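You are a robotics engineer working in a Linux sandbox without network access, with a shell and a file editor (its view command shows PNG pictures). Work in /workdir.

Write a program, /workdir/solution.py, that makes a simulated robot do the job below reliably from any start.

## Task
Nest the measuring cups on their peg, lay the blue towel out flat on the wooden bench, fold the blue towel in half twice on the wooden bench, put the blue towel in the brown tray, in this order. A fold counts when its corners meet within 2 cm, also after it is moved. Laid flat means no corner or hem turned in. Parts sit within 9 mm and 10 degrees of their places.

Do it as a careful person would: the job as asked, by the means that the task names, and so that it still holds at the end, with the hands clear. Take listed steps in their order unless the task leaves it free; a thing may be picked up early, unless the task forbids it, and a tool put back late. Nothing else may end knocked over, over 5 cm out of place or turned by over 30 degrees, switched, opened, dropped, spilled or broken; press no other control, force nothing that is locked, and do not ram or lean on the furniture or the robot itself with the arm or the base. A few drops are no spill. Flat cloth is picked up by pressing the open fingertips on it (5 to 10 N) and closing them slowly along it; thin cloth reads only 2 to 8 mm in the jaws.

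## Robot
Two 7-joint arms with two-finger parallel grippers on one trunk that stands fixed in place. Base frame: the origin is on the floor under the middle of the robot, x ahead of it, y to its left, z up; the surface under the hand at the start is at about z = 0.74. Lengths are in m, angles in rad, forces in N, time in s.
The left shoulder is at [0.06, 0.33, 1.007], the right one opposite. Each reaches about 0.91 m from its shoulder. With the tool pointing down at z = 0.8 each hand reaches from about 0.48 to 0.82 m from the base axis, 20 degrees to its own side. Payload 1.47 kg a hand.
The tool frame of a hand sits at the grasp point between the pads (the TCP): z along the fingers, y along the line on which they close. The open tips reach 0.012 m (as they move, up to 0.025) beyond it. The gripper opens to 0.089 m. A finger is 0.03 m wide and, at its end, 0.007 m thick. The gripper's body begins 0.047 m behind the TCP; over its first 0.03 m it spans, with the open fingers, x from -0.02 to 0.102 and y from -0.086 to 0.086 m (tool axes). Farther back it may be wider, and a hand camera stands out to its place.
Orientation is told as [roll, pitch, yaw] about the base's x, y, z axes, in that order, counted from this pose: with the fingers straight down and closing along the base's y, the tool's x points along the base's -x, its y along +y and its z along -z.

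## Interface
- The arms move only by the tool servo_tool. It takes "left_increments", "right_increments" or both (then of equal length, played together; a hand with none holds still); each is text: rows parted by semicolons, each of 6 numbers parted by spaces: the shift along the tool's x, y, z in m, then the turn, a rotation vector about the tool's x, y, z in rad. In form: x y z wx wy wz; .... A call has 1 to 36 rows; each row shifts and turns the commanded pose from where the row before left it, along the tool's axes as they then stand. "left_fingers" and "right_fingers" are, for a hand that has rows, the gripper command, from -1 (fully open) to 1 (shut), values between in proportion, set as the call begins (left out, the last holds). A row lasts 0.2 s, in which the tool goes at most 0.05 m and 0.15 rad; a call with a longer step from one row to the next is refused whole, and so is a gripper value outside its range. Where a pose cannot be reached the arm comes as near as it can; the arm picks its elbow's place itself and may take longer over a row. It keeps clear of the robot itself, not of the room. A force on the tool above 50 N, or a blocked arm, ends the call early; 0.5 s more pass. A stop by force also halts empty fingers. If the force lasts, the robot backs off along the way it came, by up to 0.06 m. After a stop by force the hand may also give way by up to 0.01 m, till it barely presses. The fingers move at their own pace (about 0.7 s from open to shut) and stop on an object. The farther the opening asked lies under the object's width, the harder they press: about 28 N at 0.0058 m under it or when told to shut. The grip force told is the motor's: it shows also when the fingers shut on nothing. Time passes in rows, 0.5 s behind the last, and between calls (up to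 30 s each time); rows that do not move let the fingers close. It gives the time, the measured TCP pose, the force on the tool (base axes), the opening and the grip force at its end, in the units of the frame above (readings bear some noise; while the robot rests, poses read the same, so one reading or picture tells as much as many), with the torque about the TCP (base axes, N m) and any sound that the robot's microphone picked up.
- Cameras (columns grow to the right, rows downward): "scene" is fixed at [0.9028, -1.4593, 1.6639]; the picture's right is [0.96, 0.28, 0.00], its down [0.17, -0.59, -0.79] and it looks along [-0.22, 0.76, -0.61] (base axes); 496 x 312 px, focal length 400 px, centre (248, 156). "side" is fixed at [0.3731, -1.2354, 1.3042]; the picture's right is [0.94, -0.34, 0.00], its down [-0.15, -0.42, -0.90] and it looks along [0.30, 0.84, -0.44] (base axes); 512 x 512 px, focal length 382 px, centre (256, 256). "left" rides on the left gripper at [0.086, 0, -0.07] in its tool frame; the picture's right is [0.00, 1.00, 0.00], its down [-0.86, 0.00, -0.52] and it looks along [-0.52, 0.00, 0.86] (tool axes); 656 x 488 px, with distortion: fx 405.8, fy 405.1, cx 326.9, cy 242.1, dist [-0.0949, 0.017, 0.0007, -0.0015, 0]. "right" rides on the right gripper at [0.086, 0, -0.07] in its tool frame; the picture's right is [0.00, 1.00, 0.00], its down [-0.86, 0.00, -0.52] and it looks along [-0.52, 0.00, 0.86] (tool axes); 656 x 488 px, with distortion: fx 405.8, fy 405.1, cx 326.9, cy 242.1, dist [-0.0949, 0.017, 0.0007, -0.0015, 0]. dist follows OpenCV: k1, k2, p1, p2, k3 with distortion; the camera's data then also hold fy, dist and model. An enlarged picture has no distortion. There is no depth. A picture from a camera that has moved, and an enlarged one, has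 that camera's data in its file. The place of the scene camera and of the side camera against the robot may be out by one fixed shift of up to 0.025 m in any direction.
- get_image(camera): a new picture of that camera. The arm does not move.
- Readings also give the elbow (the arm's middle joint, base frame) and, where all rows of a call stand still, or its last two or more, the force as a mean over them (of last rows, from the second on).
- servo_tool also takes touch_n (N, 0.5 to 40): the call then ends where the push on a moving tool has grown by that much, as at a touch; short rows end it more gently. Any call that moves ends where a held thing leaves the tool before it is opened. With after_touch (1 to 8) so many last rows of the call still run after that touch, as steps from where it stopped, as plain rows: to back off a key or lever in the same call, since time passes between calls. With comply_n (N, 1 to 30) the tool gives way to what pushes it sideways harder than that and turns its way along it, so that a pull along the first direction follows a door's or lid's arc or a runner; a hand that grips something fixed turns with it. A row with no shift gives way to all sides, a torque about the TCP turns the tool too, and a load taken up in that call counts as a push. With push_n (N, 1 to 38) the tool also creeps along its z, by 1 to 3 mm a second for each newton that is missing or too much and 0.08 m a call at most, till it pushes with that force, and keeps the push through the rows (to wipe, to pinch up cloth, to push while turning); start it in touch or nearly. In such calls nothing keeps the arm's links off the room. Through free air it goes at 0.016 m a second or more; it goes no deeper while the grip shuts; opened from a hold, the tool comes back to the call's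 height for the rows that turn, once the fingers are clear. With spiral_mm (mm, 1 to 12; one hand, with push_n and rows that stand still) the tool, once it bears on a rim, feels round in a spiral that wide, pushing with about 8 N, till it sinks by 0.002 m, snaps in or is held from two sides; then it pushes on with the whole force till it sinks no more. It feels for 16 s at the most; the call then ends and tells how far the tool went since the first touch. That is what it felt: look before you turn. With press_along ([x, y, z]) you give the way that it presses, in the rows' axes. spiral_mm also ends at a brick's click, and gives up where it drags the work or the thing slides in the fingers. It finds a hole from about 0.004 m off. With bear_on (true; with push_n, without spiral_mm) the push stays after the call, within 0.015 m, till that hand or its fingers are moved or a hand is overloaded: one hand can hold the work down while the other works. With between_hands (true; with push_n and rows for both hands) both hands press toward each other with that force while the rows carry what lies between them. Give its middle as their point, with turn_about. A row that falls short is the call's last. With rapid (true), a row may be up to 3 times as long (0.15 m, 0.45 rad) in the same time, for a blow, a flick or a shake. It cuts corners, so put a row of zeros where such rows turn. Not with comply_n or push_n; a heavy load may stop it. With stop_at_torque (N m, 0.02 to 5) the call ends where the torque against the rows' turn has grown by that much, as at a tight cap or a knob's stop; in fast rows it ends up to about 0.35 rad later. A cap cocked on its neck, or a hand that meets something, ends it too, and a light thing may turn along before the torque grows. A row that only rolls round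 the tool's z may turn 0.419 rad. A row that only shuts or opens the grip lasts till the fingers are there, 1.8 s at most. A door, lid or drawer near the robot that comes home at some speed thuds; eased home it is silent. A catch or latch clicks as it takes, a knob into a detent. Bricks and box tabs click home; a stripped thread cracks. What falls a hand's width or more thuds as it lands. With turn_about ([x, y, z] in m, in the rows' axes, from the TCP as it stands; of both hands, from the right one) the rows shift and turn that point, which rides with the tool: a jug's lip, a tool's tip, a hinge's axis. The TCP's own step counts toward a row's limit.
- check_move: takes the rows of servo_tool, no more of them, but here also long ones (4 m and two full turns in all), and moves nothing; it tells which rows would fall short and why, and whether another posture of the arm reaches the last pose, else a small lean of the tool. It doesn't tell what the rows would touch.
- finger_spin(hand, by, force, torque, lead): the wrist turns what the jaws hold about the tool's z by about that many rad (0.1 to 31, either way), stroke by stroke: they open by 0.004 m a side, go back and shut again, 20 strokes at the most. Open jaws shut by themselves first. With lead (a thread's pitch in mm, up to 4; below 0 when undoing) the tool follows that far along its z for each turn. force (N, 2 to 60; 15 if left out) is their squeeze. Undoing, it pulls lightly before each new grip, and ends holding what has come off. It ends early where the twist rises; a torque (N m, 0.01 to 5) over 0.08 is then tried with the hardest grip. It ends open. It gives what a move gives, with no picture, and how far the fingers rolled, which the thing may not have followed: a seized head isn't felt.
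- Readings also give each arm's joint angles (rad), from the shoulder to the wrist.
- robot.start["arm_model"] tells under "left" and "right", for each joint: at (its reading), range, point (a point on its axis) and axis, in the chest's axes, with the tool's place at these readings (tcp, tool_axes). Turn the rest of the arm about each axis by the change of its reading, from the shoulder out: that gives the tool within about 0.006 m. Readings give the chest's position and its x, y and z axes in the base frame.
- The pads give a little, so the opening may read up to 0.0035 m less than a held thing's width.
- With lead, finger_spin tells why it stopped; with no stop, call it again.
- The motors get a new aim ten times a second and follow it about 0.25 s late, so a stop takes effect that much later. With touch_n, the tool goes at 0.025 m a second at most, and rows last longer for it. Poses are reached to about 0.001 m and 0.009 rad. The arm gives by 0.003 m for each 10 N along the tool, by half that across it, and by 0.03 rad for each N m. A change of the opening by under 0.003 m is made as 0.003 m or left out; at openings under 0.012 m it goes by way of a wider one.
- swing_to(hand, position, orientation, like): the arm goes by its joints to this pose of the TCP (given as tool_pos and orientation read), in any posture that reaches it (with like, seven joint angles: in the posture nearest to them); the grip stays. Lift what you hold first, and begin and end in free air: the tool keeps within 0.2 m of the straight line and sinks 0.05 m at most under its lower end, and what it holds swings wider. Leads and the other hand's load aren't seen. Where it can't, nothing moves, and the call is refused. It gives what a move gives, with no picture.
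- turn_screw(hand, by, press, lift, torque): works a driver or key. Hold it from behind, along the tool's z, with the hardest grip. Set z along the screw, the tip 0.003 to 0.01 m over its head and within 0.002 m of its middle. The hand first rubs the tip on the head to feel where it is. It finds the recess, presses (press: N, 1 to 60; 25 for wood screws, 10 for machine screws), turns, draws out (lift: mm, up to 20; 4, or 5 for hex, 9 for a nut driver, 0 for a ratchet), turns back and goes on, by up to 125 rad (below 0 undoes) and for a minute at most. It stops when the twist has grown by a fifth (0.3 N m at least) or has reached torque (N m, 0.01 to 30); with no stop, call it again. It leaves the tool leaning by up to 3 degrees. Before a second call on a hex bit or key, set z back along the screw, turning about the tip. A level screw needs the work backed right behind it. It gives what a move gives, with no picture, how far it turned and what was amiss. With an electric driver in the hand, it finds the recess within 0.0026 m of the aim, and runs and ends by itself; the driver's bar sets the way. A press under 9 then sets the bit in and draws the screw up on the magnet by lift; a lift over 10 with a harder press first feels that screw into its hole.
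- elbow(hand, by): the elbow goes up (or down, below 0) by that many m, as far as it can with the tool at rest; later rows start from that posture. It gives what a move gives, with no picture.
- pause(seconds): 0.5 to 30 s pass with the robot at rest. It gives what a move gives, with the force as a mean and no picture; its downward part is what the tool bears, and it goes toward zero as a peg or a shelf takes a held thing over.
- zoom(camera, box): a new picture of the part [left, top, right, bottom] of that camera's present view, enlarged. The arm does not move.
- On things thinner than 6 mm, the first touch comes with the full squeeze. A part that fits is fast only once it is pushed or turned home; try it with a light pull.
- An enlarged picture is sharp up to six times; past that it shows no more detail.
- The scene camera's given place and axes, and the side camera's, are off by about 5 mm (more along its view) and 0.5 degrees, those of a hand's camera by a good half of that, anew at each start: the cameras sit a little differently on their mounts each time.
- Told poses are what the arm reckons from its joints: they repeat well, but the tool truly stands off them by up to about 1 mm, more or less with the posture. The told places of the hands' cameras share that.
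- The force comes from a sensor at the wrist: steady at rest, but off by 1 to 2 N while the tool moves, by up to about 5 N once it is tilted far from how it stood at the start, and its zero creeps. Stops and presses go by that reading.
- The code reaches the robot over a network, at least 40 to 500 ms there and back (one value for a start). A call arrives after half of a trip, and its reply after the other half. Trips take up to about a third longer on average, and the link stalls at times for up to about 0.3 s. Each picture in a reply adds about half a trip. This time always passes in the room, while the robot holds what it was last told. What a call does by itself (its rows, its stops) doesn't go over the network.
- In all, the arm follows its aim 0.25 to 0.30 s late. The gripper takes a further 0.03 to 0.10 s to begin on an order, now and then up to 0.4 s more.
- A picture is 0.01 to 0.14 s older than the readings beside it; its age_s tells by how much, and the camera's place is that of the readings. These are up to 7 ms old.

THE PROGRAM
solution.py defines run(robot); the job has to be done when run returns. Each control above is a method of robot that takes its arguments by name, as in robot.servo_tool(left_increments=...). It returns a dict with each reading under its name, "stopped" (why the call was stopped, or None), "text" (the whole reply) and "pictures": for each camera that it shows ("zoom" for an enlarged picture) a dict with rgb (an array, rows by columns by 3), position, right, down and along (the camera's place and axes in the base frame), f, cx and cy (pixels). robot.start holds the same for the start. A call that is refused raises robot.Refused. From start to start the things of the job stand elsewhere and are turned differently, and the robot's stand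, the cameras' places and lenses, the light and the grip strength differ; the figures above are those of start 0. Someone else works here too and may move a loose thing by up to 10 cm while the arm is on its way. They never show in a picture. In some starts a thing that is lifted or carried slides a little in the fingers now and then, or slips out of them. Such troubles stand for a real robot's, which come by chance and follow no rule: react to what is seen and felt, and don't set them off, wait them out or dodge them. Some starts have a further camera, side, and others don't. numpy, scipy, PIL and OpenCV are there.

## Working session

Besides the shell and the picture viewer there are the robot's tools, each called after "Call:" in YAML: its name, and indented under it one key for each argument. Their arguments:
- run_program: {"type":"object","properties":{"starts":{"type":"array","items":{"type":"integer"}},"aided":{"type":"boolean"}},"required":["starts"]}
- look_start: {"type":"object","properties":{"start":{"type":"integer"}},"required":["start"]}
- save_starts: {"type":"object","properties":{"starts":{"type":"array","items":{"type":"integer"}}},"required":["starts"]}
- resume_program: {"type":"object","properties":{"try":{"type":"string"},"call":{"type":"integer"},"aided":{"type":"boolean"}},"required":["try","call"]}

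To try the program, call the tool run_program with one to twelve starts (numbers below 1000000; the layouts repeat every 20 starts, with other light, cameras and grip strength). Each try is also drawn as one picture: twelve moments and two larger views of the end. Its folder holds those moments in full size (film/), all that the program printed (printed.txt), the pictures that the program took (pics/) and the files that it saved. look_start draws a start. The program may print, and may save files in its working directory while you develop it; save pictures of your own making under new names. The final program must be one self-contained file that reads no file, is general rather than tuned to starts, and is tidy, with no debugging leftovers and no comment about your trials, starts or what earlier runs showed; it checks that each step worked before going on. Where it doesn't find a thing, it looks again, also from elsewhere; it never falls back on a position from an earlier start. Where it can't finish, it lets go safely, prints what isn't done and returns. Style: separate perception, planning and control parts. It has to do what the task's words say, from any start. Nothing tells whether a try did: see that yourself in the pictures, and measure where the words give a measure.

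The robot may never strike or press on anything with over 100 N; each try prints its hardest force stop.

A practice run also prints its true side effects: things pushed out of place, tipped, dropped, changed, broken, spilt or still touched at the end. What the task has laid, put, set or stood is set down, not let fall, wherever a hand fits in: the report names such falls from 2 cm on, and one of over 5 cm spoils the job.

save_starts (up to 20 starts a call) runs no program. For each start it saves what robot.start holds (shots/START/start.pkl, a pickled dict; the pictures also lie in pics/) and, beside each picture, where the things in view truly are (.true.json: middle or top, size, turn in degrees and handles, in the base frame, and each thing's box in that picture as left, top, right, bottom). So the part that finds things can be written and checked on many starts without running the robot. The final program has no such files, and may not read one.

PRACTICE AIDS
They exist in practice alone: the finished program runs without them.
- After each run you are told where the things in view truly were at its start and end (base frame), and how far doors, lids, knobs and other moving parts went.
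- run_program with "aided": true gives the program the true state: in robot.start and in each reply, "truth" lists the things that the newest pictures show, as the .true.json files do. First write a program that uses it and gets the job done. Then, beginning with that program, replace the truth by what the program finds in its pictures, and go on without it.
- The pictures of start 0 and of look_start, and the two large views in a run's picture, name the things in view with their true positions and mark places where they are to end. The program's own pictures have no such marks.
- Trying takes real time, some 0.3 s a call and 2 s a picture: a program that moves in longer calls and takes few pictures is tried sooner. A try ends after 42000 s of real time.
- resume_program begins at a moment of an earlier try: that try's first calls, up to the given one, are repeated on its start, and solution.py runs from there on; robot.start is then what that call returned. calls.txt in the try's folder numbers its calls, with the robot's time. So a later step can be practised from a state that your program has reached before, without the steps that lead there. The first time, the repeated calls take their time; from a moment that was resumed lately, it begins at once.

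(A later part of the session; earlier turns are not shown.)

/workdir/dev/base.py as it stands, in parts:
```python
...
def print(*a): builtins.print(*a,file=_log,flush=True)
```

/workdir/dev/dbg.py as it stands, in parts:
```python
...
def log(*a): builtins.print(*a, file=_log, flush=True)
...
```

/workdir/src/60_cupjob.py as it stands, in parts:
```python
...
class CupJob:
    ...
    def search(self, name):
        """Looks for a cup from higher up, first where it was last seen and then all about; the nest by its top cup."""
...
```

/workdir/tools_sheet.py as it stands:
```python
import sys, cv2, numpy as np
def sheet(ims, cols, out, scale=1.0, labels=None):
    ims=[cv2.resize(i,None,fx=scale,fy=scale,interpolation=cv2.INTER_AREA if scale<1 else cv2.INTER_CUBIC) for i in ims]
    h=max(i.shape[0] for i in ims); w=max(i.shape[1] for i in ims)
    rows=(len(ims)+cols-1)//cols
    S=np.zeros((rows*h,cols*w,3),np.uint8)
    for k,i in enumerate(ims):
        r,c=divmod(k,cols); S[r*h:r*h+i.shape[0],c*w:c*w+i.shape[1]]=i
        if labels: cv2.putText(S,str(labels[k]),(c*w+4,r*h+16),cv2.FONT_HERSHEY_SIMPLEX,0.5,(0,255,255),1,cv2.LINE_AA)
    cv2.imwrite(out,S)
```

Call:
run_program:
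  starts: [1,3,4,6,9,10,11,14,15,16,18,19]
  aided: true

```text
start 1: the program ran to its end; ended at 168 s after 81 calls; force stops 0; side effects: none; picture: runs/015_start1/film.png
truly, at the start (base frame, m): teal measuring cup middle [0.376, 0.245, 0.784], turned -93.0 degrees; yellow measuring cup middle [0.342, 0.414, 0.774], turned -36.0 degrees; pink measuring cup middle [0.528, 0.246, 0.772], turned -163.0 degrees; orange measuring cup middle [0.742, 0.291, 0.76], turned 142.0 degrees; white measuring cup middle [0.556, 0.413, 0.772], turned -145.0 degrees; blue towel middle [0.448, -0.02, 0.759], its own corners [[0.518, -0.128, 0.741], [0.47, 0.037, 0.741], [0.515, 0.026, 0.761], [0.332, -0.106, 0.742]], 29% lying open; wooden bench top [0.665, -0.06, 0.74], turned -90.0 degrees; linen tray top [0.459, -0.418, 0.746], turned -103.0 degrees; cup board middle [0.476, 0.299, 0.746], turned -93.0 degrees
truly, at the end (base frame, m): teal measuring cup middle [0.376, 0.245, 0.784], turned -93.0 degrees; yellow measuring cup middle [0.342, 0.414, 0.774], turned -36.0 degrees; pink measuring cup middle [0.528, 0.246, 0.772], turned -163.0 degrees; orange measuring cup middle [0.742, 0.291, 0.76], turned 142.0 degrees; white measuring cup middle [0.556, 0.413, 0.772], turned -145.0 degrees; blue towel middle [0.518, -0.007, 0.751], its own corners [[0.778, 0.045, 0.744], [0.411, -0.037, 0.741], [0.295, -0.021, 0.742], [0.663, 0.107, 0.745]], 45% lying open; wooden bench top [0.665, -0.06, 0.74], turned -90.0 degrees; linen tray top [0.459, -0.418, 0.746], turned -103.0 degrees; brown tray middle [0.459, -0.418, 0.757], turned -103.0 degrees; cup board middle [0.476, 0.299, 0.746], turned -93.0 degrees
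RESULT False

start 3: the program ran to its end; ended at 205 s after 102 calls; force stops 4, the hardest at 66 N; side effects: none; picture: runs/015_start3/film.png
truly, at the start (base frame, m): teal measuring cup middle [0.407, 0.136, 0.784], turned -15.0 degrees; yellow measuring cup middle [0.496, 0.399, 0.768], turned 101.0 degrees; pink measuring cup middle [0.535, 0.227, 0.772], turned -180.0 degrees; orange measuring cup middle [0.712, 0.135, 0.756], turned 69.0 degrees; white measuring cup middle [0.661, 0.321, 0.772], turned 21.0 degrees; blue towel middle [0.475, -0.034, 0.759], its own corners [[0.553, -0.141, 0.741], [0.515, 0.031, 0.741], [0.579, 0.073, 0.76], [0.318, -0.08, 0.741]], 33% lying open; wooden bench top [0.665, -0.11, 0.74], turned -90.0 degrees; linen tray top [0.472, -0.387, 0.746], turned -108.0 degrees; cup board middle [0.485, 0.265, 0.746], turned -90.0 degrees; brown tray middle [0.472, -0.387, 0.757], turned -108.0 degrees
truly, at the end (base frame, m): teal measuring cup middle [0.407, 0.136, 0.784], turned -15.0 degrees; yellow measuring cup middle [0.496, 0.399, 0.768], turned 101.0 degrees; pink measuring cup middle [0.535, 0.227, 0.772], turned -180.0 degrees; orange measuring cup middle [0.712, 0.135, 0.756], turned 69.0 degrees; white measuring cup middle [0.661, 0.321, 0.772], turned 21.0 degrees; blue towel middle [0.554, -0.157, 0.749], its own corners [[0.279, -0.137, 0.741], [0.594, -0.086, 0.741], [0.68, -0.185, 0.741], [0.547, -0.123, 0.748]], 42% lying open; wooden bench top [0.665, -0.11, 0.74], turned -90.0 degrees; linen tray top [0.472, -0.387, 0.746], turned -108.0 degrees; brown tray middle [0.472, -0.387, 0.757], turned -108.0 degrees; cup board middle [0.485, 0.265, 0.746], turned -90.0 degrees
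RESULT False

start 4: the program ran to its end; ended at 151 s after 75 calls; force stops 0; side effects: none; picture: runs/015_start4/film.png
truly, at the start (base frame, m): teal measuring cup middle [0.352, 0.195, 0.784], turned -29.0 degrees; yellow measuring cup middle [0.383, 0.382, 0.772], turned 137.0 degrees; pink measuring cup middle [0.511, 0.243, 0.772], turned 173.0 degrees; orange measuring cup middle [0.641, 0.104, 0.757], turned 31.0 degrees; white measuring cup middle [0.627, 0.388, 0.772], turned 152.0 degrees; blue towel middle [0.422, -0.187, 0.761], its own corners [[0.538, -0.233, 0.743], [0.421, -0.116, 0.759], [0.437, -0.127, 0.774], [0.382, -0.307, 0.761]], 26% lying open; wooden bench top [0.615, -0.11, 0.74], turned -90.0 degrees; linen tray top [0.398, -0.419, 0.746], turned -80.0 degrees; cup board middle [0.466, 0.288, 0.746], turned -97.0 degrees; brown tray middle [0.398, -0.419, 0.757], turned -80.0 degrees
truly, at the end (base frame, m): teal measuring cup middle [0.352, 0.195, 0.784], turned -29.0 degrees; yellow measuring cup middle [0.383, 0.382, 0.772], turned 137.0 degrees; pink measuring cup middle [0.511, 0.243, 0.772], turned 173.0 degrees; orange measuring cup middle [0.641, 0.104, 0.757], turned 31.0 degrees; white measuring cup middle [0.627, 0.388, 0.772], turned 152.0 degrees; blue towel middle [0.402, -0.025, 0.751], its own corners [[0.64, -0.045, 0.749], [0.345, -0.118, 0.748], [0.356, -0.018, 0.743], [0.55, -0.024, 0.743]], 44% lying open; wooden bench top [0.615, -0.11, 0.74], turned -90.0 degrees; linen tray top [0.398, -0.419, 0.746], turned -80.0 degrees; brown tray middle [0.398, -0.419, 0.757], turned -80.0 degrees; cup board middle [0.466, 0.288, 0.746], turned -97.0 degrees
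RESULT False

start 6: the program ran to its end; ended at 168 s after 77 calls; force stops 0; side effects: none; picture: runs/015_start6/film.png
truly, at the start (base frame, m): teal measuring cup middle [0.335, 0.226, 0.784], turned -100.0 degrees; yellow measuring cup middle [0.357, 0.465, 0.764], turned 147.0 degrees; pink measuring cup middle [0.498, 0.286, 0.772], turned -178.0 degrees; orange measuring cup middle [0.682, 0.187, 0.757], turned 66.0 degrees; white measuring cup middle [0.595, 0.387, 0.772], turned -168.0 degrees; blue towel middle [0.435, -0.12, 0.762], its own corners [[0.552, -0.184, 0.741], [0.424, -0.073, 0.741], [0.46, -0.072, 0.774], [0.405, -0.251, 0.742]], 26% lying open; wooden bench top [0.615, -0.06, 0.74], turned -90.0 degrees; linen tray top [0.428, -0.435, 0.746], turned -88.0 degrees; cup board middle [0.447, 0.323, 0.746], turned -88.0 degrees
truly, at the end (base frame, m): teal measuring cup middle [0.335, 0.226, 0.784], turned -100.0 degrees; yellow measuring cup middle [0.357, 0.465, 0.764], turned 147.0 degrees; pink measuring cup middle [0.498, 0.286, 0.772], turned -178.0 degrees; orange measuring cup middle [0.682, 0.187, 0.757], turned 66.0 degrees; white measuring cup middle [0.595, 0.387, 0.772], turned -168.0 degrees; blue towel middle [0.481, 0.011, 0.747], its own corners [[0.512, -0.111, 0.743], [0.626, 0.132, 0.741], [0.637, -0.032, 0.741], [0.215, -0.027, 0.754]], 53% lying open; wooden bench top [0.615, -0.06, 0.74], turned -90.0 degrees; linen tray top [0.428, -0.435, 0.746], turned -88.0 degrees; brown tray middle [0.428, -0.435, 0.757], turned -88.0 degrees; cup board middle [0.447, 0.323, 0.746], turned -88.0 degrees
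RESULT False

start 9: the program ran to its end; ended at 162 s after 88 calls; force stops 0; side effects: none; picture: runs/015_start9/film.png
truly, at the start (base frame, m): teal measuring cup middle [0.313, 0.208, 0.784], turned -72.0 degrees; yellow measuring cup middle [0.353, 0.383, 0.772], turned -106.0 degrees; pink measuring cup middle [0.5, 0.227, 0.772], turned 177.0 degrees; orange measuring cup middle [0.645, 0.184, 0.772], turned 65.0 degrees; white measuring cup middle [0.531, 0.425, 0.759], turned -168.0 degrees; blue towel middle [0.495, -0.078, 0.762], its own corners [[0.562, -0.194, 0.741], [0.517, -0.029, 0.741], [0.559, -0.059, 0.788], [0.37, -0.167, 0.741]], 29% lying open; wooden bench top [0.615, -0.11, 0.74], turned -90.0 degrees; linen tray top [0.407, -0.401, 0.746], turned -79.0 degrees; cup board middle [0.452, 0.268, 0.746], turned -93.0 degrees
truly, at the end (base frame, m): teal measuring cup middle [0.313, 0.208, 0.784], turned -72.0 degrees; yellow measuring cup middle [0.353, 0.383, 0.772], turned -106.0 degrees; pink measuring cup middle [0.5, 0.227, 0.772], turned 177.0 degrees; orange measuring cup middle [0.645, 0.184, 0.772], turned 65.0 degrees; white measuring cup middle [0.531, 0.425, 0.759], turned -168.0 degrees; blue towel middle [0.502, -0.024, 0.746], its own corners [[0.22, -0.021, 0.746], [0.578, 0.002, 0.741], [0.759, -0.074, 0.741], [0.449, -0.076, 0.741]], 42% lying open; wooden bench top [0.615, -0.11, 0.74], turned -90.0 degrees; linen tray top [0.407, -0.401, 0.746], turned -79.0 degrees; brown tray middle [0.407, -0.401, 0.757], turned -79.0 degrees; cup board middle [0.452, 0.268, 0.746], turned -93.0 degrees
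RESULT False

start 10: the program ran to its end; ended at 165 s after 76 calls; force stops 0; side effects: none; picture: runs/015_start10/film.png
truly, at the start (base frame, m): teal measuring cup middle [0.348, 0.191, 0.784], turned 13.0 degrees; yellow measuring cup middle [0.253, 0.378, 0.772], turned -159.0 degrees; pink measuring cup middle [0.49, 0.241, 0.772], turned -178.0 degrees; orange measuring cup middle [0.651, 0.224, 0.762], turned 150.0 degrees; white measuring cup middle [0.445, 0.413, 0.772], turned 175.0 degrees; blue towel middle [0.452, -0.117, 0.761], its own corners [[0.57, -0.157, 0.741], [0.447, -0.048, 0.748], [0.479, -0.055, 0.776], [0.416, -0.251, 0.742]], 26% lying open; wooden bench top [0.615, -0.11, 0.74], turned -90.0 degrees; linen tray top [0.425, -0.451, 0.746], turned -79.0 degrees; cup board middle [0.439, 0.279, 0.746], turned -88.0 degrees; brown tray middle [0.425, -0.451, 0.757], turned -79.0 degrees
truly, at the end (base frame, m): teal measuring cup middle [0.348, 0.191, 0.784], turned 13.0 degrees; yellow measuring cup middle [0.253, 0.378, 0.772], turned -159.0 degrees; pink measuring cup middle [0.49, 0.241, 0.772], turned -178.0 degrees; orange measuring cup middle [0.651, 0.224, 0.762], turned 150.0 degrees; white measuring cup middle [0.445, 0.413, 0.772], turned 175.0 degrees; blue towel middle [0.448, -0.16, 0.755], its own corners [[0.485, -0.04, 0.741], [0.56, -0.071, 0.741], [0.524, -0.292, 0.746], [0.212, -0.133, 0.757]], 42% lying open; wooden bench top [0.615, -0.11, 0.74], turned -90.0 degrees; linen tray top [0.425, -0.451, 0.746], turned -79.0 degrees; cup board middle [0.439, 0.279, 0.746], turned -88.0 degrees; brown tray middle [0.425, -0.451, 0.757], turned -79.0 degrees
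RESULT False

start 11: the program ran to its end; ended at 159 s after 64 calls; force stops 0; side effects: none; picture: runs/015_start11/film.png
truly, at the start (base frame, m): teal measuring cup middle [0.38, 0.239, 0.784], turned -95.0 degrees; yellow measuring cup middle [0.357, 0.411, 0.772], turned 110.0 degrees; pink measuring cup middle [0.547, 0.182, 0.772], turned -36.0 degrees; orange measuring cup middle [0.685, 0.122, 0.756], turned 25.0 degrees; white measuring cup middle [0.564, 0.385, 0.772], turned 65.0 degrees; blue towel middle [0.438, -0.072, 0.76], its own corners [[0.534, -0.13, 0.765], [0.435, -0.024, 0.744], [0.473, -0.025, 0.756], [0.366, -0.194, 0.741]], 27% lying open; wooden bench top [0.665, -0.06, 0.74], turned -90.0 degrees; linen tray top [0.474, -0.368, 0.746], turned -69.0 degrees; cup board middle [0.482, 0.288, 0.746], turned -95.0 degrees
truly, at the end (base frame, m): teal measuring cup middle [0.38, 0.239, 0.784], turned -95.0 degrees; yellow measuring cup middle [0.357, 0.411, 0.772], turned 110.0 degrees; pink measuring cup middle [0.547, 0.182, 0.772], turned -36.0 degrees; orange measuring cup middle [0.685, 0.121, 0.756], turned 24.0 degrees; white measuring cup middle [0.564, 0.385, 0.772], turned 65.0 degrees; blue towel middle [0.513, 0.023, 0.75], its own corners [[0.251, -0.025, 0.748], [0.523, 0.03, 0.741], [0.765, -0.011, 0.741], [0.507, -0.006, 0.741]], 38% lying open; wooden bench top [0.665, -0.06, 0.74], turned -90.0 degrees; linen tray top [0.474, -0.368, 0.746], turned -69.0 degrees; brown tray middle [0.474, -0.368, 0.757], turned -69.0 degrees; cup board middle [0.482, 0.288, 0.746], turned -95.0 degrees
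RESULT False

start 14: the program ran to its end; ended at 155 s after 66 calls; force stops 0; side effects: none; picture: runs/015_start14/film.png
truly, at the start (base frame, m): teal measuring cup middle [0.343, 0.305, 0.784], turned -72.0 degrees; yellow measuring cup middle [0.362, 0.467, 0.772], turned -85.0 degrees; pink measuring cup middle [0.521, 0.374, 0.772], turned -175.0 degrees; orange measuring cup middle [0.712, 0.319, 0.757], turned 94.0 degrees; white measuring cup middle [0.614, 0.516, 0.772], turned 83.0 degrees; blue towel middle [0.398, -0.031, 0.759], its own corners [[0.521, -0.051, 0.741], [0.394, 0.033, 0.758], [0.424, 0.053, 0.765], [0.324, -0.177, 0.741]], 32% lying open; wooden bench top [0.615, 0.04, 0.74], turned -90.0 degrees; linen tray top [0.425, -0.349, 0.746], turned -65.0 degrees; cup board middle [0.468, 0.408, 0.746], turned -85.0 degrees
truly, at the end (base frame, m): teal measuring cup middle [0.343, 0.305, 0.784], turned -72.0 degrees; yellow measuring cup middle [0.362, 0.467, 0.772], turned -85.0 degrees; pink measuring cup middle [0.521, 0.374, 0.772], turned -175.0 degrees; orange measuring cup middle [0.712, 0.319, 0.757], turned 94.0 degrees; white measuring cup middle [0.614, 0.516, 0.772], turned 83.0 degrees; blue towel middle [0.436, 0.053, 0.755], its own corners [[0.642, 0.114, 0.741], [0.214, 0.08, 0.742], [0.305, 0.073, 0.741], [0.636, 0.112, 0.741]], 32% lying open; wooden bench top [0.615, 0.04, 0.74], turned -90.0 degrees; linen tray top [0.425, -0.349, 0.746], turned -65.0 degrees; brown tray middle [0.425, -0.349, 0.757], turned -65.0 degrees; cup board middle [0.468, 0.408, 0.746], turned -85.0 degrees
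RESULT False

start 15: the program ran to its end; ended at 188 s after 94 calls; force stops 0; side effects: none; picture: runs/015_start15/film.png
truly, at the start (base frame, m): teal measuring cup middle [0.371, 0.283, 0.784], turned -77.0 degrees; yellow measuring cup middle [0.34, 0.459, 0.772], turned -125.0 degrees; pink measuring cup middle [0.528, 0.322, 0.772], turned -134.0 degrees; orange measuring cup middle [0.703, 0.327, 0.757], turned 111.0 degrees; white measuring cup middle [0.527, 0.509, 0.772], turned 163.0 degrees; blue towel middle [0.467, 0.046, 0.76], its own corners [[0.565, -0.033, 0.742], [0.468, 0.096, 0.741], [0.508, 0.103, 0.761], [0.375, -0.062, 0.742]], 28% lying open; wooden bench top [0.615, -0.01, 0.74], turned -90.0 degrees; linen tray top [0.401, -0.383, 0.746], turned -79.0 degrees; cup board middle [0.451, 0.362, 0.746], turned -77.0 degrees
truly, at the end (base frame, m): teal measuring cup middle [0.371, 0.283, 0.784], turned -77.0 degrees; yellow measuring cup middle [0.34, 0.459, 0.772], turned -125.0 degrees; pink measuring cup middle [0.528, 0.322, 0.772], turned -134.0 degrees; orange measuring cup middle [0.703, 0.327, 0.757], turned 111.0 degrees; white measuring cup middle [0.527, 0.509, 0.772], turned 163.0 degrees; blue towel middle [0.52, 0.044, 0.748], its own corners [[0.637, 0.05, 0.741], [0.549, -0.034, 0.741], [0.235, 0.032, 0.756], [0.66, 0.113, 0.759]], 36% lying open; wooden bench top [0.615, -0.01, 0.74], turned -90.0 degrees; linen tray top [0.401, -0.383, 0.746], turned -79.0 degrees; brown tray middle [0.401, -0.383, 0.757], turned -79.0 degrees; cup board middle [0.451, 0.362, 0.746], turned -77.0 degrees
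RESULT False

start 16: the program ran to its end; ended at 154 s after 76 calls; force stops 0; side effects: none; picture: runs/015_start16/film.png
truly, at the start (base frame, m): teal measuring cup middle [0.387, 0.201, 0.784], turned -85.0 degrees; yellow measuring cup middle [0.345, 0.385, 0.769], turned 96.0 degrees; pink measuring cup middle [0.532, 0.234, 0.772], turned -175.0 degrees; orange measuring cup middle [0.681, 0.248, 0.76], turned -126.0 degrees; white measuring cup middle [0.527, 0.399, 0.772], turned 124.0 degrees; blue towel middle [0.455, -0.13, 0.76], its own corners [[0.576, -0.191, 0.741], [0.46, -0.075, 0.747], [0.5, -0.073, 0.761], [0.346, -0.253, 0.741]], 31% lying open; wooden bench top [0.615, -0.11, 0.74], turned -90.0 degrees; linen tray top [0.414, -0.437, 0.746], turned -101.0 degrees; cup board middle [0.478, 0.268, 0.746], turned -85.0 degrees; brown tray middle [0.414, -0.437, 0.757], turned -101.0 degrees
truly, at the end (base frame, m): teal measuring cup middle [0.387, 0.201, 0.784], turned -85.0 degrees; yellow measuring cup middle [0.345, 0.385, 0.769], turned 96.0 degrees; pink measuring cup middle [0.532, 0.234, 0.772], turned -175.0 degrees; orange measuring cup middle [0.681, 0.248, 0.76], turned -126.0 degrees; white measuring cup middle [0.527, 0.399, 0.772], turned 124.0 degrees; blue towel middle [0.44, -0.145, 0.75], its own corners [[0.695, -0.225, 0.758], [0.308, -0.139, 0.747], [0.242, -0.102, 0.743], [0.476, -0.198, 0.743]], 37% lying open; wooden bench top [0.615, -0.11, 0.74], turned -90.0 degrees; linen tray top [0.414, -0.437, 0.746], turned -101.0 degrees; cup board middle [0.478, 0.268, 0.746], turned -85.0 degrees; brown tray middle [0.414, -0.437, 0.757], turned -101.0 degrees
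RESULT False

start 18: the program ran to its end; ended at 154 s after 83 calls; force stops 0; side effects: none; picture: runs/015_start18/film.png
truly, at the start (base frame, m): teal measuring cup middle [0.338, 0.207, 0.784], turned -90.0 degrees; yellow measuring cup middle [0.345, 0.406, 0.765], turned -131.0 degrees; pink measuring cup middle [0.485, 0.227, 0.772], turned -180.0 degrees; orange measuring cup middle [0.701, 0.2, 0.76], turned 76.0 degrees; white measuring cup middle [0.582, 0.383, 0.772], turned 138.0 degrees; blue towel middle [0.382, -0.082, 0.761], its own corners [[0.464, -0.185, 0.751], [0.416, -0.026, 0.741], [0.464, -0.032, 0.767], [0.289, -0.173, 0.741]], 29% lying open; wooden bench top [0.615, -0.11, 0.74], turned -90.0 degrees; linen tray top [0.434, -0.418, 0.746], turned -78.0 degrees; cup board middle [0.435, 0.265, 0.746], turned -90.0 degrees; brown tray middle [0.434, -0.418, 0.757], turned -78.0 degrees
truly, at the end (base frame, m): teal measuring cup middle [0.338, 0.207, 0.784], turned -90.0 degrees; yellow measuring cup middle [0.345, 0.406, 0.765], turned -131.0 degrees; pink measuring cup middle [0.485, 0.227, 0.772], turned -180.0 degrees; orange measuring cup middle [0.701, 0.2, 0.76], turned 76.0 degrees; white measuring cup middle [0.582, 0.383, 0.772], turned 138.0 degrees; blue towel middle [0.465, -0.113, 0.751], its own corners [[0.216, -0.118, 0.763], [0.564, -0.12, 0.741], [0.676, -0.067, 0.75], [0.48, -0.118, 0.765]], 38% lying open; wooden bench top [0.615, -0.11, 0.74], turned -90.0 degrees; linen tray top [0.434, -0.418, 0.746], turned -78.0 degrees; brown tray middle [0.434, -0.418, 0.757], turned -78.0 degrees; cup board middle [0.435, 0.265, 0.746], turned -90.0 degrees
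RESULT False

start 19: the program ran to its end; ended at 167 s after 81 calls; force stops 0; side effects: none; picture: runs/015_start19/film.png
truly, at the start (base frame, m): teal measuring cup middle [0.388, 0.235, 0.784], turned -119.0 degrees; yellow measuring cup middle [0.391, 0.443, 0.762], turned 175.0 degrees; pink measuring cup middle [0.543, 0.263, 0.772], turned -176.0 degrees; orange measuring cup middle [0.665, 0.171, 0.772], turned -21.0 degrees; white measuring cup middle [0.566, 0.443, 0.772], turned 170.0 degrees; blue towel middle [0.486, -0.116, 0.762], its own corners [[0.607, -0.145, 0.747], [0.479, -0.038, 0.747], [0.506, -0.052, 0.77], [0.472, -0.264, 0.741]], 26% lying open; wooden bench top [0.665, -0.06, 0.74], turned -90.0 degrees; linen tray top [0.468, -0.441, 0.746], turned -108.0 degrees; cup board middle [0.49, 0.297, 0.746], turned -86.0 degrees; brown tray middle [0.468, -0.441, 0.757], turned -108.0 degrees
truly, at the end (base frame, m): teal measuring cup middle [0.388, 0.235, 0.784], turned -119.0 degrees; yellow measuring cup middle [0.391, 0.443, 0.762], turned 175.0 degrees; pink measuring cup middle [0.543, 0.263, 0.772], turned -176.0 degrees; orange measuring cup middle [0.665, 0.171, 0.772], turned -21.0 degrees; white measuring cup middle [0.566, 0.443, 0.772], turned 170.0 degrees; blue towel middle [0.49, -0.149, 0.749], its own corners [[0.331, -0.15, 0.752], [0.528, -0.163, 0.741], [0.76, -0.169, 0.745], [0.497, -0.107, 0.767]], 43% lying open; wooden bench top [0.665, -0.06, 0.74], turned -90.0 degrees; linen tray top [0.468, -0.441, 0.746], turned -108.0 degrees; cup board middle [0.49, 0.297, 0.746], turned -86.0 degrees; brown tray middle [0.468, -0.441, 0.757], turned -108.0 degrees
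RESULT False
```

```bash
cd /workdir; for s in 1 6 11 16 3 9 14 18 4 10 15 19; do echo "== $s"; grep -v '^#\|TOWEL' runs/015_start$s/log.txt | sed 's/\] \[\[.*//; s/call [0-9]* //; s/ true#/ #/g; s/\. / /g' | cut -c1-170; done | head -150
```

```text
== 1
SCENE edge 0.264 lane -0.277 0.175
LOOK 1 t=22 held {} area 0.044 open 0.29 [('0.94', 'blue #2 err [24 43.] z0.761')
ACTION single pleat 0.94 left 1 blue #2 err [24 43.] z0.761
  close left 0.9 [-8  0.] blue #2 err [16 43.] z0.761
  PINCH {'left': 0.003}
LOOK 2 t=54 held {'left': 'blue'} area 0.054 open 0.37 [('0.86', 'white #3 err [   4 -103.] z0.743'), ('0.71', 'white #0 err [-7 -8.] z0.747')
LOOK 3 t=61 held {} area 0.057 open 0.38 [('0.87', 'white #3 err [   3 -102.] z0.743'), ('0.72', 'white #0 err [-7 -8.] z0.747')
ACTION single pleat 0.87 right -1 white #3 err [   3 -102.] z0.743
  close right 0.83 [ 1 -2.] white #3 err [   4 -104.] z0.743
  PINCH {'right': 0.003}
LOOK 4 t=92 held {'right': 'white'} area 0.045 open 0.31 [('0.97', 'blue #1 err [-1 -2.] z0.741')
LOOK 5 t=102 held {} area 0.051 open 0.33 [('0.98', 'blue #1 err [ 2 -3.] z0.741')
ACTION single pleat 0.98 right 1 blue #1 err [ 2 -3.] z0.741
  close right 0.98 [-3  1.] blue #1 err [-1 -2.] z0.741
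  PINCH {'right': 0.0023}
LOOK 6 t=131 held {'right': 'blue'} area 0.070 open 0.46 [('0.81', 'blue #2 err [17 46.] z0.742')
LOOK 7 t=144 held {} area 0.073 open 0.47 [('0.83', 'blue #2 err [21 44.] z0.741')
ACTION single blind 0.83 left -1 blue #2 err [21 44.] z0.741
  PINCH {'left': 0.0027}
RESULT False
== 6
SCENE edge 0.216 lane -0.316 0.170
LOOK 1 t=21 held {} area 0.040 open 0.26 [('0.93', 'blue #2 err [-9 70.] z0.774')
ACTION single pleat 0.93 left -1 blue #2 err [-9 70.] z0.774
  close left 0.8 [7 2.] blue #2 err [-2 72.] z0.774
  PINCH {'left': 0.0024}
LOOK 2 t=55 held {'left': 'blue'} area 0.051 open 0.36 [('0.79', 'blue #1 err [-2 -2.] z0.741'), ('0.75', 'white #0 err [3 0.] z0.741')
LOOK 3 t=67 held {} area 0.054 open 0.36 [('0.80', 'blue #1 err [-2 -2.] z0.741'), ('0.71', 'white #0 err [ 4 -1.] z0.741')
ACTION single blind 0.8 right -1 blue #1 err [-2 -2.] z0.741
  PINCH {'right': 0.0027}
LOOK 4 t=98 held {} area 0.077 open 0.5 [('0.97', 'white #3 err [ 5 -1.] z0.757'), ('0.70', 'white #3 err [ -76 -107.] z0.757')
ACTION single pleat 0.97 right 1 white #3 err [ 5 -1.] z0.757
  close right 0.83 [-1 -1.] white #3 err [ 4 -2.] z0.757
  PINCH {'right': 0.0027}
LOOK 5 t=128 held {'right': 'white'} area 0.063 open 0.41 [
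LOOK 6 t=136 held {} area 0.066 open 0.42 [
ACTION single blind 0.64 left -1 white #3 err [1 2.] z0.743
  PINCH {'left': 0.0027}
RESULT False
== 11
SCENE edge 0.264 lane -0.210 0.120
LOOK 1 t=27 held {} area 0.041 open 0.27 [('0.91', 'blue #2 err [15 64.] z0.756')
ACTION single pleat 0.91 left -1 blue #2 err [15 64.] z0.756
  close left 0.87 [11 -6.] blue #2 err [26 58.] z0.756
  PINCH {'left': 0.0043}
LOOK 2 t=62 held {'left': 'blue'} area 0.037 open 0.26 [('0.87', 'white #0 err [-15 -36.] z0.741')
LOOK 3 t=77 held {} area 0.043 open 0.29 [('0.88', 'white #0 err [-15 -36.] z0.741')
ACTION single pleat 0.88 right -1 white #0 err [-15 -36.] z0.741
  close right 0.9 [ 5 -2.] white #0 err [-10 -38.] z0.741
  PINCH {'right': 0.0027}
LOOK 4 t=114 held {'right': 'white'} area 0.065 open 0.44 [('0.98', 'white #0 err [-1 -1.] z0.741'), ('0.85', 'blue #1 err [23 47.] z0.742'), ('0.73', 'blue #2 err [-15 -
LOOK 5 t=126 held {} area 0.069 open 0.45 [('0.97', 'white #0 err [ 0 -2.] z0.741'), ('0.84', 'blue #1 err [25 46.] z0.742'), ('0.74', 'blue #2 err [-12 -49.] z0.741')
ACTION single pleat 0.97 left -1 white #0 err [ 0 -2.] z0.741
  close left 0.99 [1 1.] white #0 err [ 1 -1.] z0.741
  PINCH {'left': 0.0024}
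RESULT False
== 16
SCENE edge 0.216 lane -0.296 0.137
LOOK 1 t=19 held {} area 0.047 open 0.31 [('0.93', 'blue #2 err [ 3 60.] z0.761')
ACTION single pleat 0.93 left -1 blue #2 err [ 3 60.] z0.761
  close left 0.54 [11 -6.] blue #2 err [14 54.] z0.761
  PINCH {'left': 0.0035}
LOOK 2 t=48 held {'left': 'blue'} area 0.046 open 0.32 [('0.72', 'white #0 err [-59 -79.] z0.747')
LOOK 3 t=56 held {} area 0.050 open 0.34 [('0.72', 'white #0 err [-59 -81.] z0.747')
ACTION single blind 0.72 left -1 white #0 err [-59 -81.] z0.747
  PINCH {'left': 0.002}
LOOK 4 t=90 held {} area 0.069 open 0.45 [('0.98', 'white #0 err [ 2 -1.] z0.741'), ('0.96', 'blue #2 err [14 84.] z0.741'), ('0.76', 'blue #1 err [9 4.] z0.741')
ACTION single pleat 0.98 left -1 white #0 err [ 2 -1.] z0.741
  close left 0.99 [-1  1.] white #0 err [1 0.] z0.741
  PINCH {'left': 0.0027}
LOOK 5 t=120 held {'left': 'white'} area 0.051 open 0.35 [('0.87', 'blue #2 err [3 2.] z0.741'), ('0.71', 'blue #1 err [-11 117.] z0.744')
LOOK 6 t=127 held {} area 0.054 open 0.36 [('0.89', 'blue #2 err [3 1.] z0.741'), ('0.71', 'blue #1 err [-13 116.] z0.743')
ACTION single pleat 0.89 right 1 blue #2 err [3 1.] z0.741
  close right 0.93 [-5 -3.] blue #2 err [-2 -2.] z0.741
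  PINCH {'right': 0.0031}
RESULT False
== 3
SCENE edge 0.267 lane -0.233 0.060
LOOK 1 t=25 held {} area 0.051 open 0.33 [('0.84', 'blue #2 err [1 1.] z0.760')
ACTION single hem 0.84 right -1 blue #2 err [1 1.] z0.760
  close right 0.72 [-9 -9.] blue #2 err [-8 -8.] z0.760
  PINCH {'right': 0.0027}
LOOK 2 t=54 held {'right': 'blue'} area 0.058 open 0.4 [('0.85', 'white #0 err [-5 -1.] z0.741')
LOOK 3 t=64 held {} area 0.064 open 0.42 [('0.85', 'white #0 err [-4 -3.] z0.741')
ACTION single hem 0.85 right -1 white #0 err [-4 -3.] z0.741
  close right 0.73 [-4  3.] white #0 err [-8  0.] z0.741
  PINCH {'right': 0.0064}
LOOK 4 t=98 held {'right': 'white'} area 0.059 open 0.4 [('0.95', 'blue #1 err [ -30 -148.] z0.741')
LOOK 5 t=108 held {} area 0.064 open 0.42 [('0.94', 'blue #1 err [ -28 -149.] z0.741'), ('0.74', 'white #3 err [-24  21.] z0.761')
ACTION single hem 0.94 right -1 blue #1 err [ -28 -149.] z0.741
  close right 0.99 [-1  3.] blue #1 err [ -29 -146.] z0.741
  PINCH {'right': 0.0032}
LOOK 6 t=140 held {'right': 'blue'} area 0.057 open 0.37 [('0.93', 'white #0 err [ -16 -120.] z0.741')
LOOK 7 t=163 held {} area 0.065 open 0.38 [
ACTION single blind 0.62 right -1 white #0 err [  5 -11.] z0.741
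  PINCH {'right': 0.0032}
RESULT False
== 9
SCENE edge 0.216 lane -0.262 0.146
LOOK 1 t=20 held {} area 0.044 open 0.29 [
ACTION single blind 0.52 left -1 blue #2 err [ 37 -39.] z0.788
  PINCH {'left': 0.0028}
LOOK 2 t=48 held {} area 0.047 open 0.3 [('0.79', 'blue #1 err [-15  41.] z0.742')
ACTION single blind 0.79 right 1 blue #1 err [-15  41.] z0.742
  PINCH {'right': 0.0028}
LOOK 3 t=74 held {} area 0.053 open 0.34 [('0.97', 'blue #2 err [ 0 -1.] z0.741')
ACTION single hem 0.97 right -1 blue #2 err [ 0 -1.] z0.741
  close right 0.98 [0 0.] blue #2 err [ 0 -1.] z0.741
  PINCH {'right': 0.0024}
LOOK 4 t=100 held {'right': 'blue'} area 0.068 open 0.46 [('0.95', 'blue #1 err [-1  1.] z0.745'), ('0.92', 'white #3 err [ 50 -28.] z0.748')
ACTION second
  close left 0.98 [0 0.] blue #1 err [-1  1.] z0.745
  PINCH {'left': 0.0028}
  SPAN 0.263 of 0.264 [ 0.2 -0.1 -0.6] [-0.2  0   0.1]
LOOK 5 t=138 held {} area 0.148 open 0.96 [('0.97', 'white #0 err [ 0 -3.] z0.743'), ('0.92', 'blue #1 err [12  1.] z0.757'), ('0.90', 'white #3 err [ 0 -1.] z0.741')
ACTION single hem 0.97 left 1 white #0 err [ 0 -3.] z0.743
  close left 0.99 [1 2.] white #0 err [ 1 -1.] z0.743
  PINCH {'left': 0.0016}
RESULT False
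== 14
SCENE edge 0.216 lane -0.183 0.262
LOOK 1 t=29 held {} area 0.048 open 0.32 [('0.92', 'blue #2 err [-29  54.] z0.765')
ACTION single hem 0.92 right -1 blue #2 err [-29  54.] z0.765
  close right 0.85 [0 1.] blue #2 err [-29  55.] z0.765
  PINCH {'right': 0.0032}
LOOK 2 t=64 held {'right': 'blue'} area 0.066 open 0.45 [('0.90', 'white #0 err [ 52 -51.] z0.741')
LOOK 3 t=78 held {} area 0.069 open 0.46 [('0.89', 'white #0 err [ 53 -47.] z0.741')
ACTION single hem 0.89 right -1 white #0 err [ 53 -47.] z0.741
  close right 0.95 [-9 -3.] white #0 err [ 44 -50.] z0.741
  PINCH {'right': 0.012}
LOOK 4 t=108 held {'right': 'white'} area 0.064 open 0.44 [('0.92', 'blue #1 err [ 3 -4.] z0.748')
LOOK 5 t=120 held {} area 0.069 open 0.45 [('0.95', 'blue #1 err [ 3 -3.] z0.748')
ACTION single hem 0.95 left -1 blue #1 err [ 3 -3.] z0.748
  close left 0.95 [-1  2.] blue #1 err [ 2 -1.] z0.748
  PINCH {'left': 0.004}
RESULT False
== 18
SCENE edge 0.216 lane -0.284 0.149
LOOK 1 t=19 held {} area 0.046 open 0.29 [('0.92', 'blue #2 err [12 51.] z0.767')
ACTION single hem 0.92 right -1 blue #2 err [12 51.] z0.767
  close right 0.91 [-4 -6.] blue #2 err [ 8 45.] z0.767
  PINCH {'right': 0.0031}
LOOK 2 t=44 held {'right': 'blue'} area 0.057 open 0.4 [('0.78', 'white #3 err [ 14 -73.] z0.742'), ('0.71', 'white #0 err [-10   6.] z0.741')
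LOOK 3 t=53 held {} area 0.063 open 0.42 [('0.76', 'white #3 err [ 15 -74.] z0.742')
ACTION single blind 0.76 right 1 white #3 err [ 15 -74.] z0.742
  PINCH {'right': 0.0029}
LOOK 4 t=79 held {} area 0.064 open 0.41 [('0.95', 'blue #1 err [ 2 -1.] z0.744'), ('0.91', 'white #0 err [ 2 -2.] z0.741'), ('0.79', 'blue #2 err [27 79.] z0.750')
ACTION single hem 0.95 right -1 blue #1 err [ 2 -1.] z0.744
  close right 0.98 [-2  0.] blue #1 err [ 0 -1.] z0.744
```

```bash
cd /workdir && cat > maps.py <<'E'
import sys,glob,re
from tools_sheet import *
# usage: maps.py run cols scale [filter] [starts]
run,cols,scale=sys.argv[1:4]; flt=sys.argv[4] if sys.argv[4:] else ''; ims=[];lab=[]
for d in sorted(glob.glob(f'runs/{run}_*'),key=lambda d:int(re.search(r'start(\d+)',d).group(1))):
    s=re.search(r'start(\d+)',d).group(1)
    if sys.argv[5:] and s not in sys.argv[5:]: continue
    act=''
    for line in open(d+'/log.txt'):
        if line.startswith('ACTION'): act=' '.join(line.split()[1:3])
        if line.startswith('LOOK'):
            n=int(line.split()[1]); key=act+' | '+line
            if re.search(flt,key): ims.append(cv2.imread(f'{d}/map_{n:02d}.png')); lab.append(f'{s}/{n} {act}')
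import os
if os.path.exists('tmp/a.png'): os.remove('tmp/a.png')
print(len(ims)); sheet(ims[:36],int(cols),'tmp/a.png',float(scale),lab)
E
python3 maps.py 015 7 0.9 "held \{'"; for s in 4 10 15 19; do echo "== $s"; grep '^ACTION\|^LOOK\|SPAN' runs/015_start$s/log.txt | sed 's/\] \[\[.*//; s/call [0-9]* //; s/ true#/ #/g; s/\. / /g' | cut -c1-130; done
```

```text
26
== 4
LOOK 1 t=19 held {} area 0.041 open 0.26 [('0.78', 'blue #1 err [16 53.] z0.759')
ACTION single blind 0.78 right -1 blue #1 err [16 53.] z0.759
LOOK 2 t=52 held {} area 0.062 open 0.41 [('0.87', 'white #0 err [ 3 -3.] z0.741'), ('0.73', 'white #3 err [ -11 -102.] z0.765')
ACTION single side 0.87 right 1 white #0 err [ 3 -3.] z0.741
LOOK 3 t=82 held {'right': 'white'} area 0.052 open 0.37 [
LOOK 4 t=92 held {} area 0.058 open 0.39 [
ACTION single blind 0.55 left -1 white #3 err [12 43.] z0.741
LOOK 5 t=126 held {} area 0.068 open 0.44 [
ACTION single blind 0.47 left 1 white #1 err [-46 141.] z0.741
== 10
LOOK 1 t=24 held {} area 0.042 open 0.26 [('0.87', 'blue #1 err [27 53.] z0.748')
ACTION single side 0.87 left 1 blue #1 err [27 53.] z0.748
LOOK 2 t=54 held {'left': 'blue'} area 0.066 open 0.45 [('0.98', 'white #0 err [ 1 -4.] z0.744'), ('0.81', 'white #0 err [-45  67.
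LOOK 3 t=63 held {} area 0.070 open 0.46 [('0.98', 'white #0 err [ 1 -4.] z0.744'), ('0.78', 'white #0 err [-43  65.] z0.744')
ACTION single side 0.98 left -1 white #0 err [ 1 -4.] z0.744
LOOK 4 t=99 held {'left': 'white'} area 0.068 open 0.47 [('0.80', 'blue #2 err [ 10 -36.] z0.741')
LOOK 5 t=108 held {} area 0.072 open 0.48 [('0.80', 'blue #2 err [ 10 -35.] z0.741')
ACTION single blind 0.8 right 1 blue #2 err [ 10 -35.] z0.741
LOOK 6 t=138 held {} area 0.060 open 0.39 [('0.98', 'white #3 err [ 1 -4.] z0.741')
ACTION single side 0.98 right 1 white #3 err [ 1 -4.] z0.741
== 15
LOOK 1 t=23 held {} area 0.042 open 0.28 [('0.91', 'blue #2 err [ 8 72.] z0.761')
ACTION single side 0.91 left 1 blue #2 err [ 8 72.] z0.761
LOOK 2 t=49 held {'left': 'blue'} area 0.054 open 0.38 [('0.89', 'white #0 err [24 -7.] z0.741')
LOOK 3 t=60 held {} area 0.059 open 0.38 [('0.89', 'white #0 err [23 -5.] z0.741'), ('0.71', 'white #0 err [-12  66.] z0.741')
ACTION single side 0.89 left -1 white #0 err [23 -5.] z0.741
LOOK 4 t=88 held {'left': 'white'} area 0.062 open 0.42 [('0.74', 'blue #2 err [ -3 -16.] z0.741')
LOOK 5 t=95 held {} area 0.065 open 0.43 [('0.76', 'blue #2 err [ -2 -16.] z0.741')
ACTION single blind 0.76 right -1 blue #2 err [ -2 -16.] z0.741
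LOOK 6 t=130 held {} area 0.065 open 0.43 [
ACTION single blind 0.68 left -1 blue #1 err [-11   9.] z0.749
LOOK 7 t=158 held {} area 0.038 open 0.25 [('0.92', 'blue #2 err [-4  3.] z0.747')
ACTION single side 0.92 left -1 blue #2 err [-4  3.] z0.747
== 19
LOOK 1 t=22 held {} area 0.040 open 0.26 [('0.85', 'blue #1 err [18 45.] z0.747')
ACTION single side 0.85 left 1 blue #1 err [18 45.] z0.747
LOOK 2 t=54 held {'left': 'blue'} area 0.049 open 0.35 [('0.88', 'white #0 err [ 21 -77.] z0.741')
LOOK 3 t=62 held {} area 0.055 open 0.36 [('0.87', 'white #0 err [ 21 -77.] z0.741')
ACTION single side 0.87 right 1 white #0 err [ 21 -77.] z0.741
LOOK 4 t=97 held {'right': 'white'} area 0.058 open 0.39 [('0.98', 'blue #2 err [-1  2.] z0.741')
LOOK 5 t=105 held {} area 0.062 open 0.4 [('0.99', 'blue #2 err [-1  2.] z0.741'), ('0.74', 'blue #0 err [-35  10.] z0.743')
ACTION single side 0.99 right 1 blue #2 err [-1  2.] z0.741
LOOK 6 t=135 held {'right': 'blue'} area 0.052 open 0.34 [
LOOK 7 t=142 held {} area 0.055 open 0.36 [
ACTION single blind 0.35 right -1 blue #0 err [66 -5.] z0.741
```

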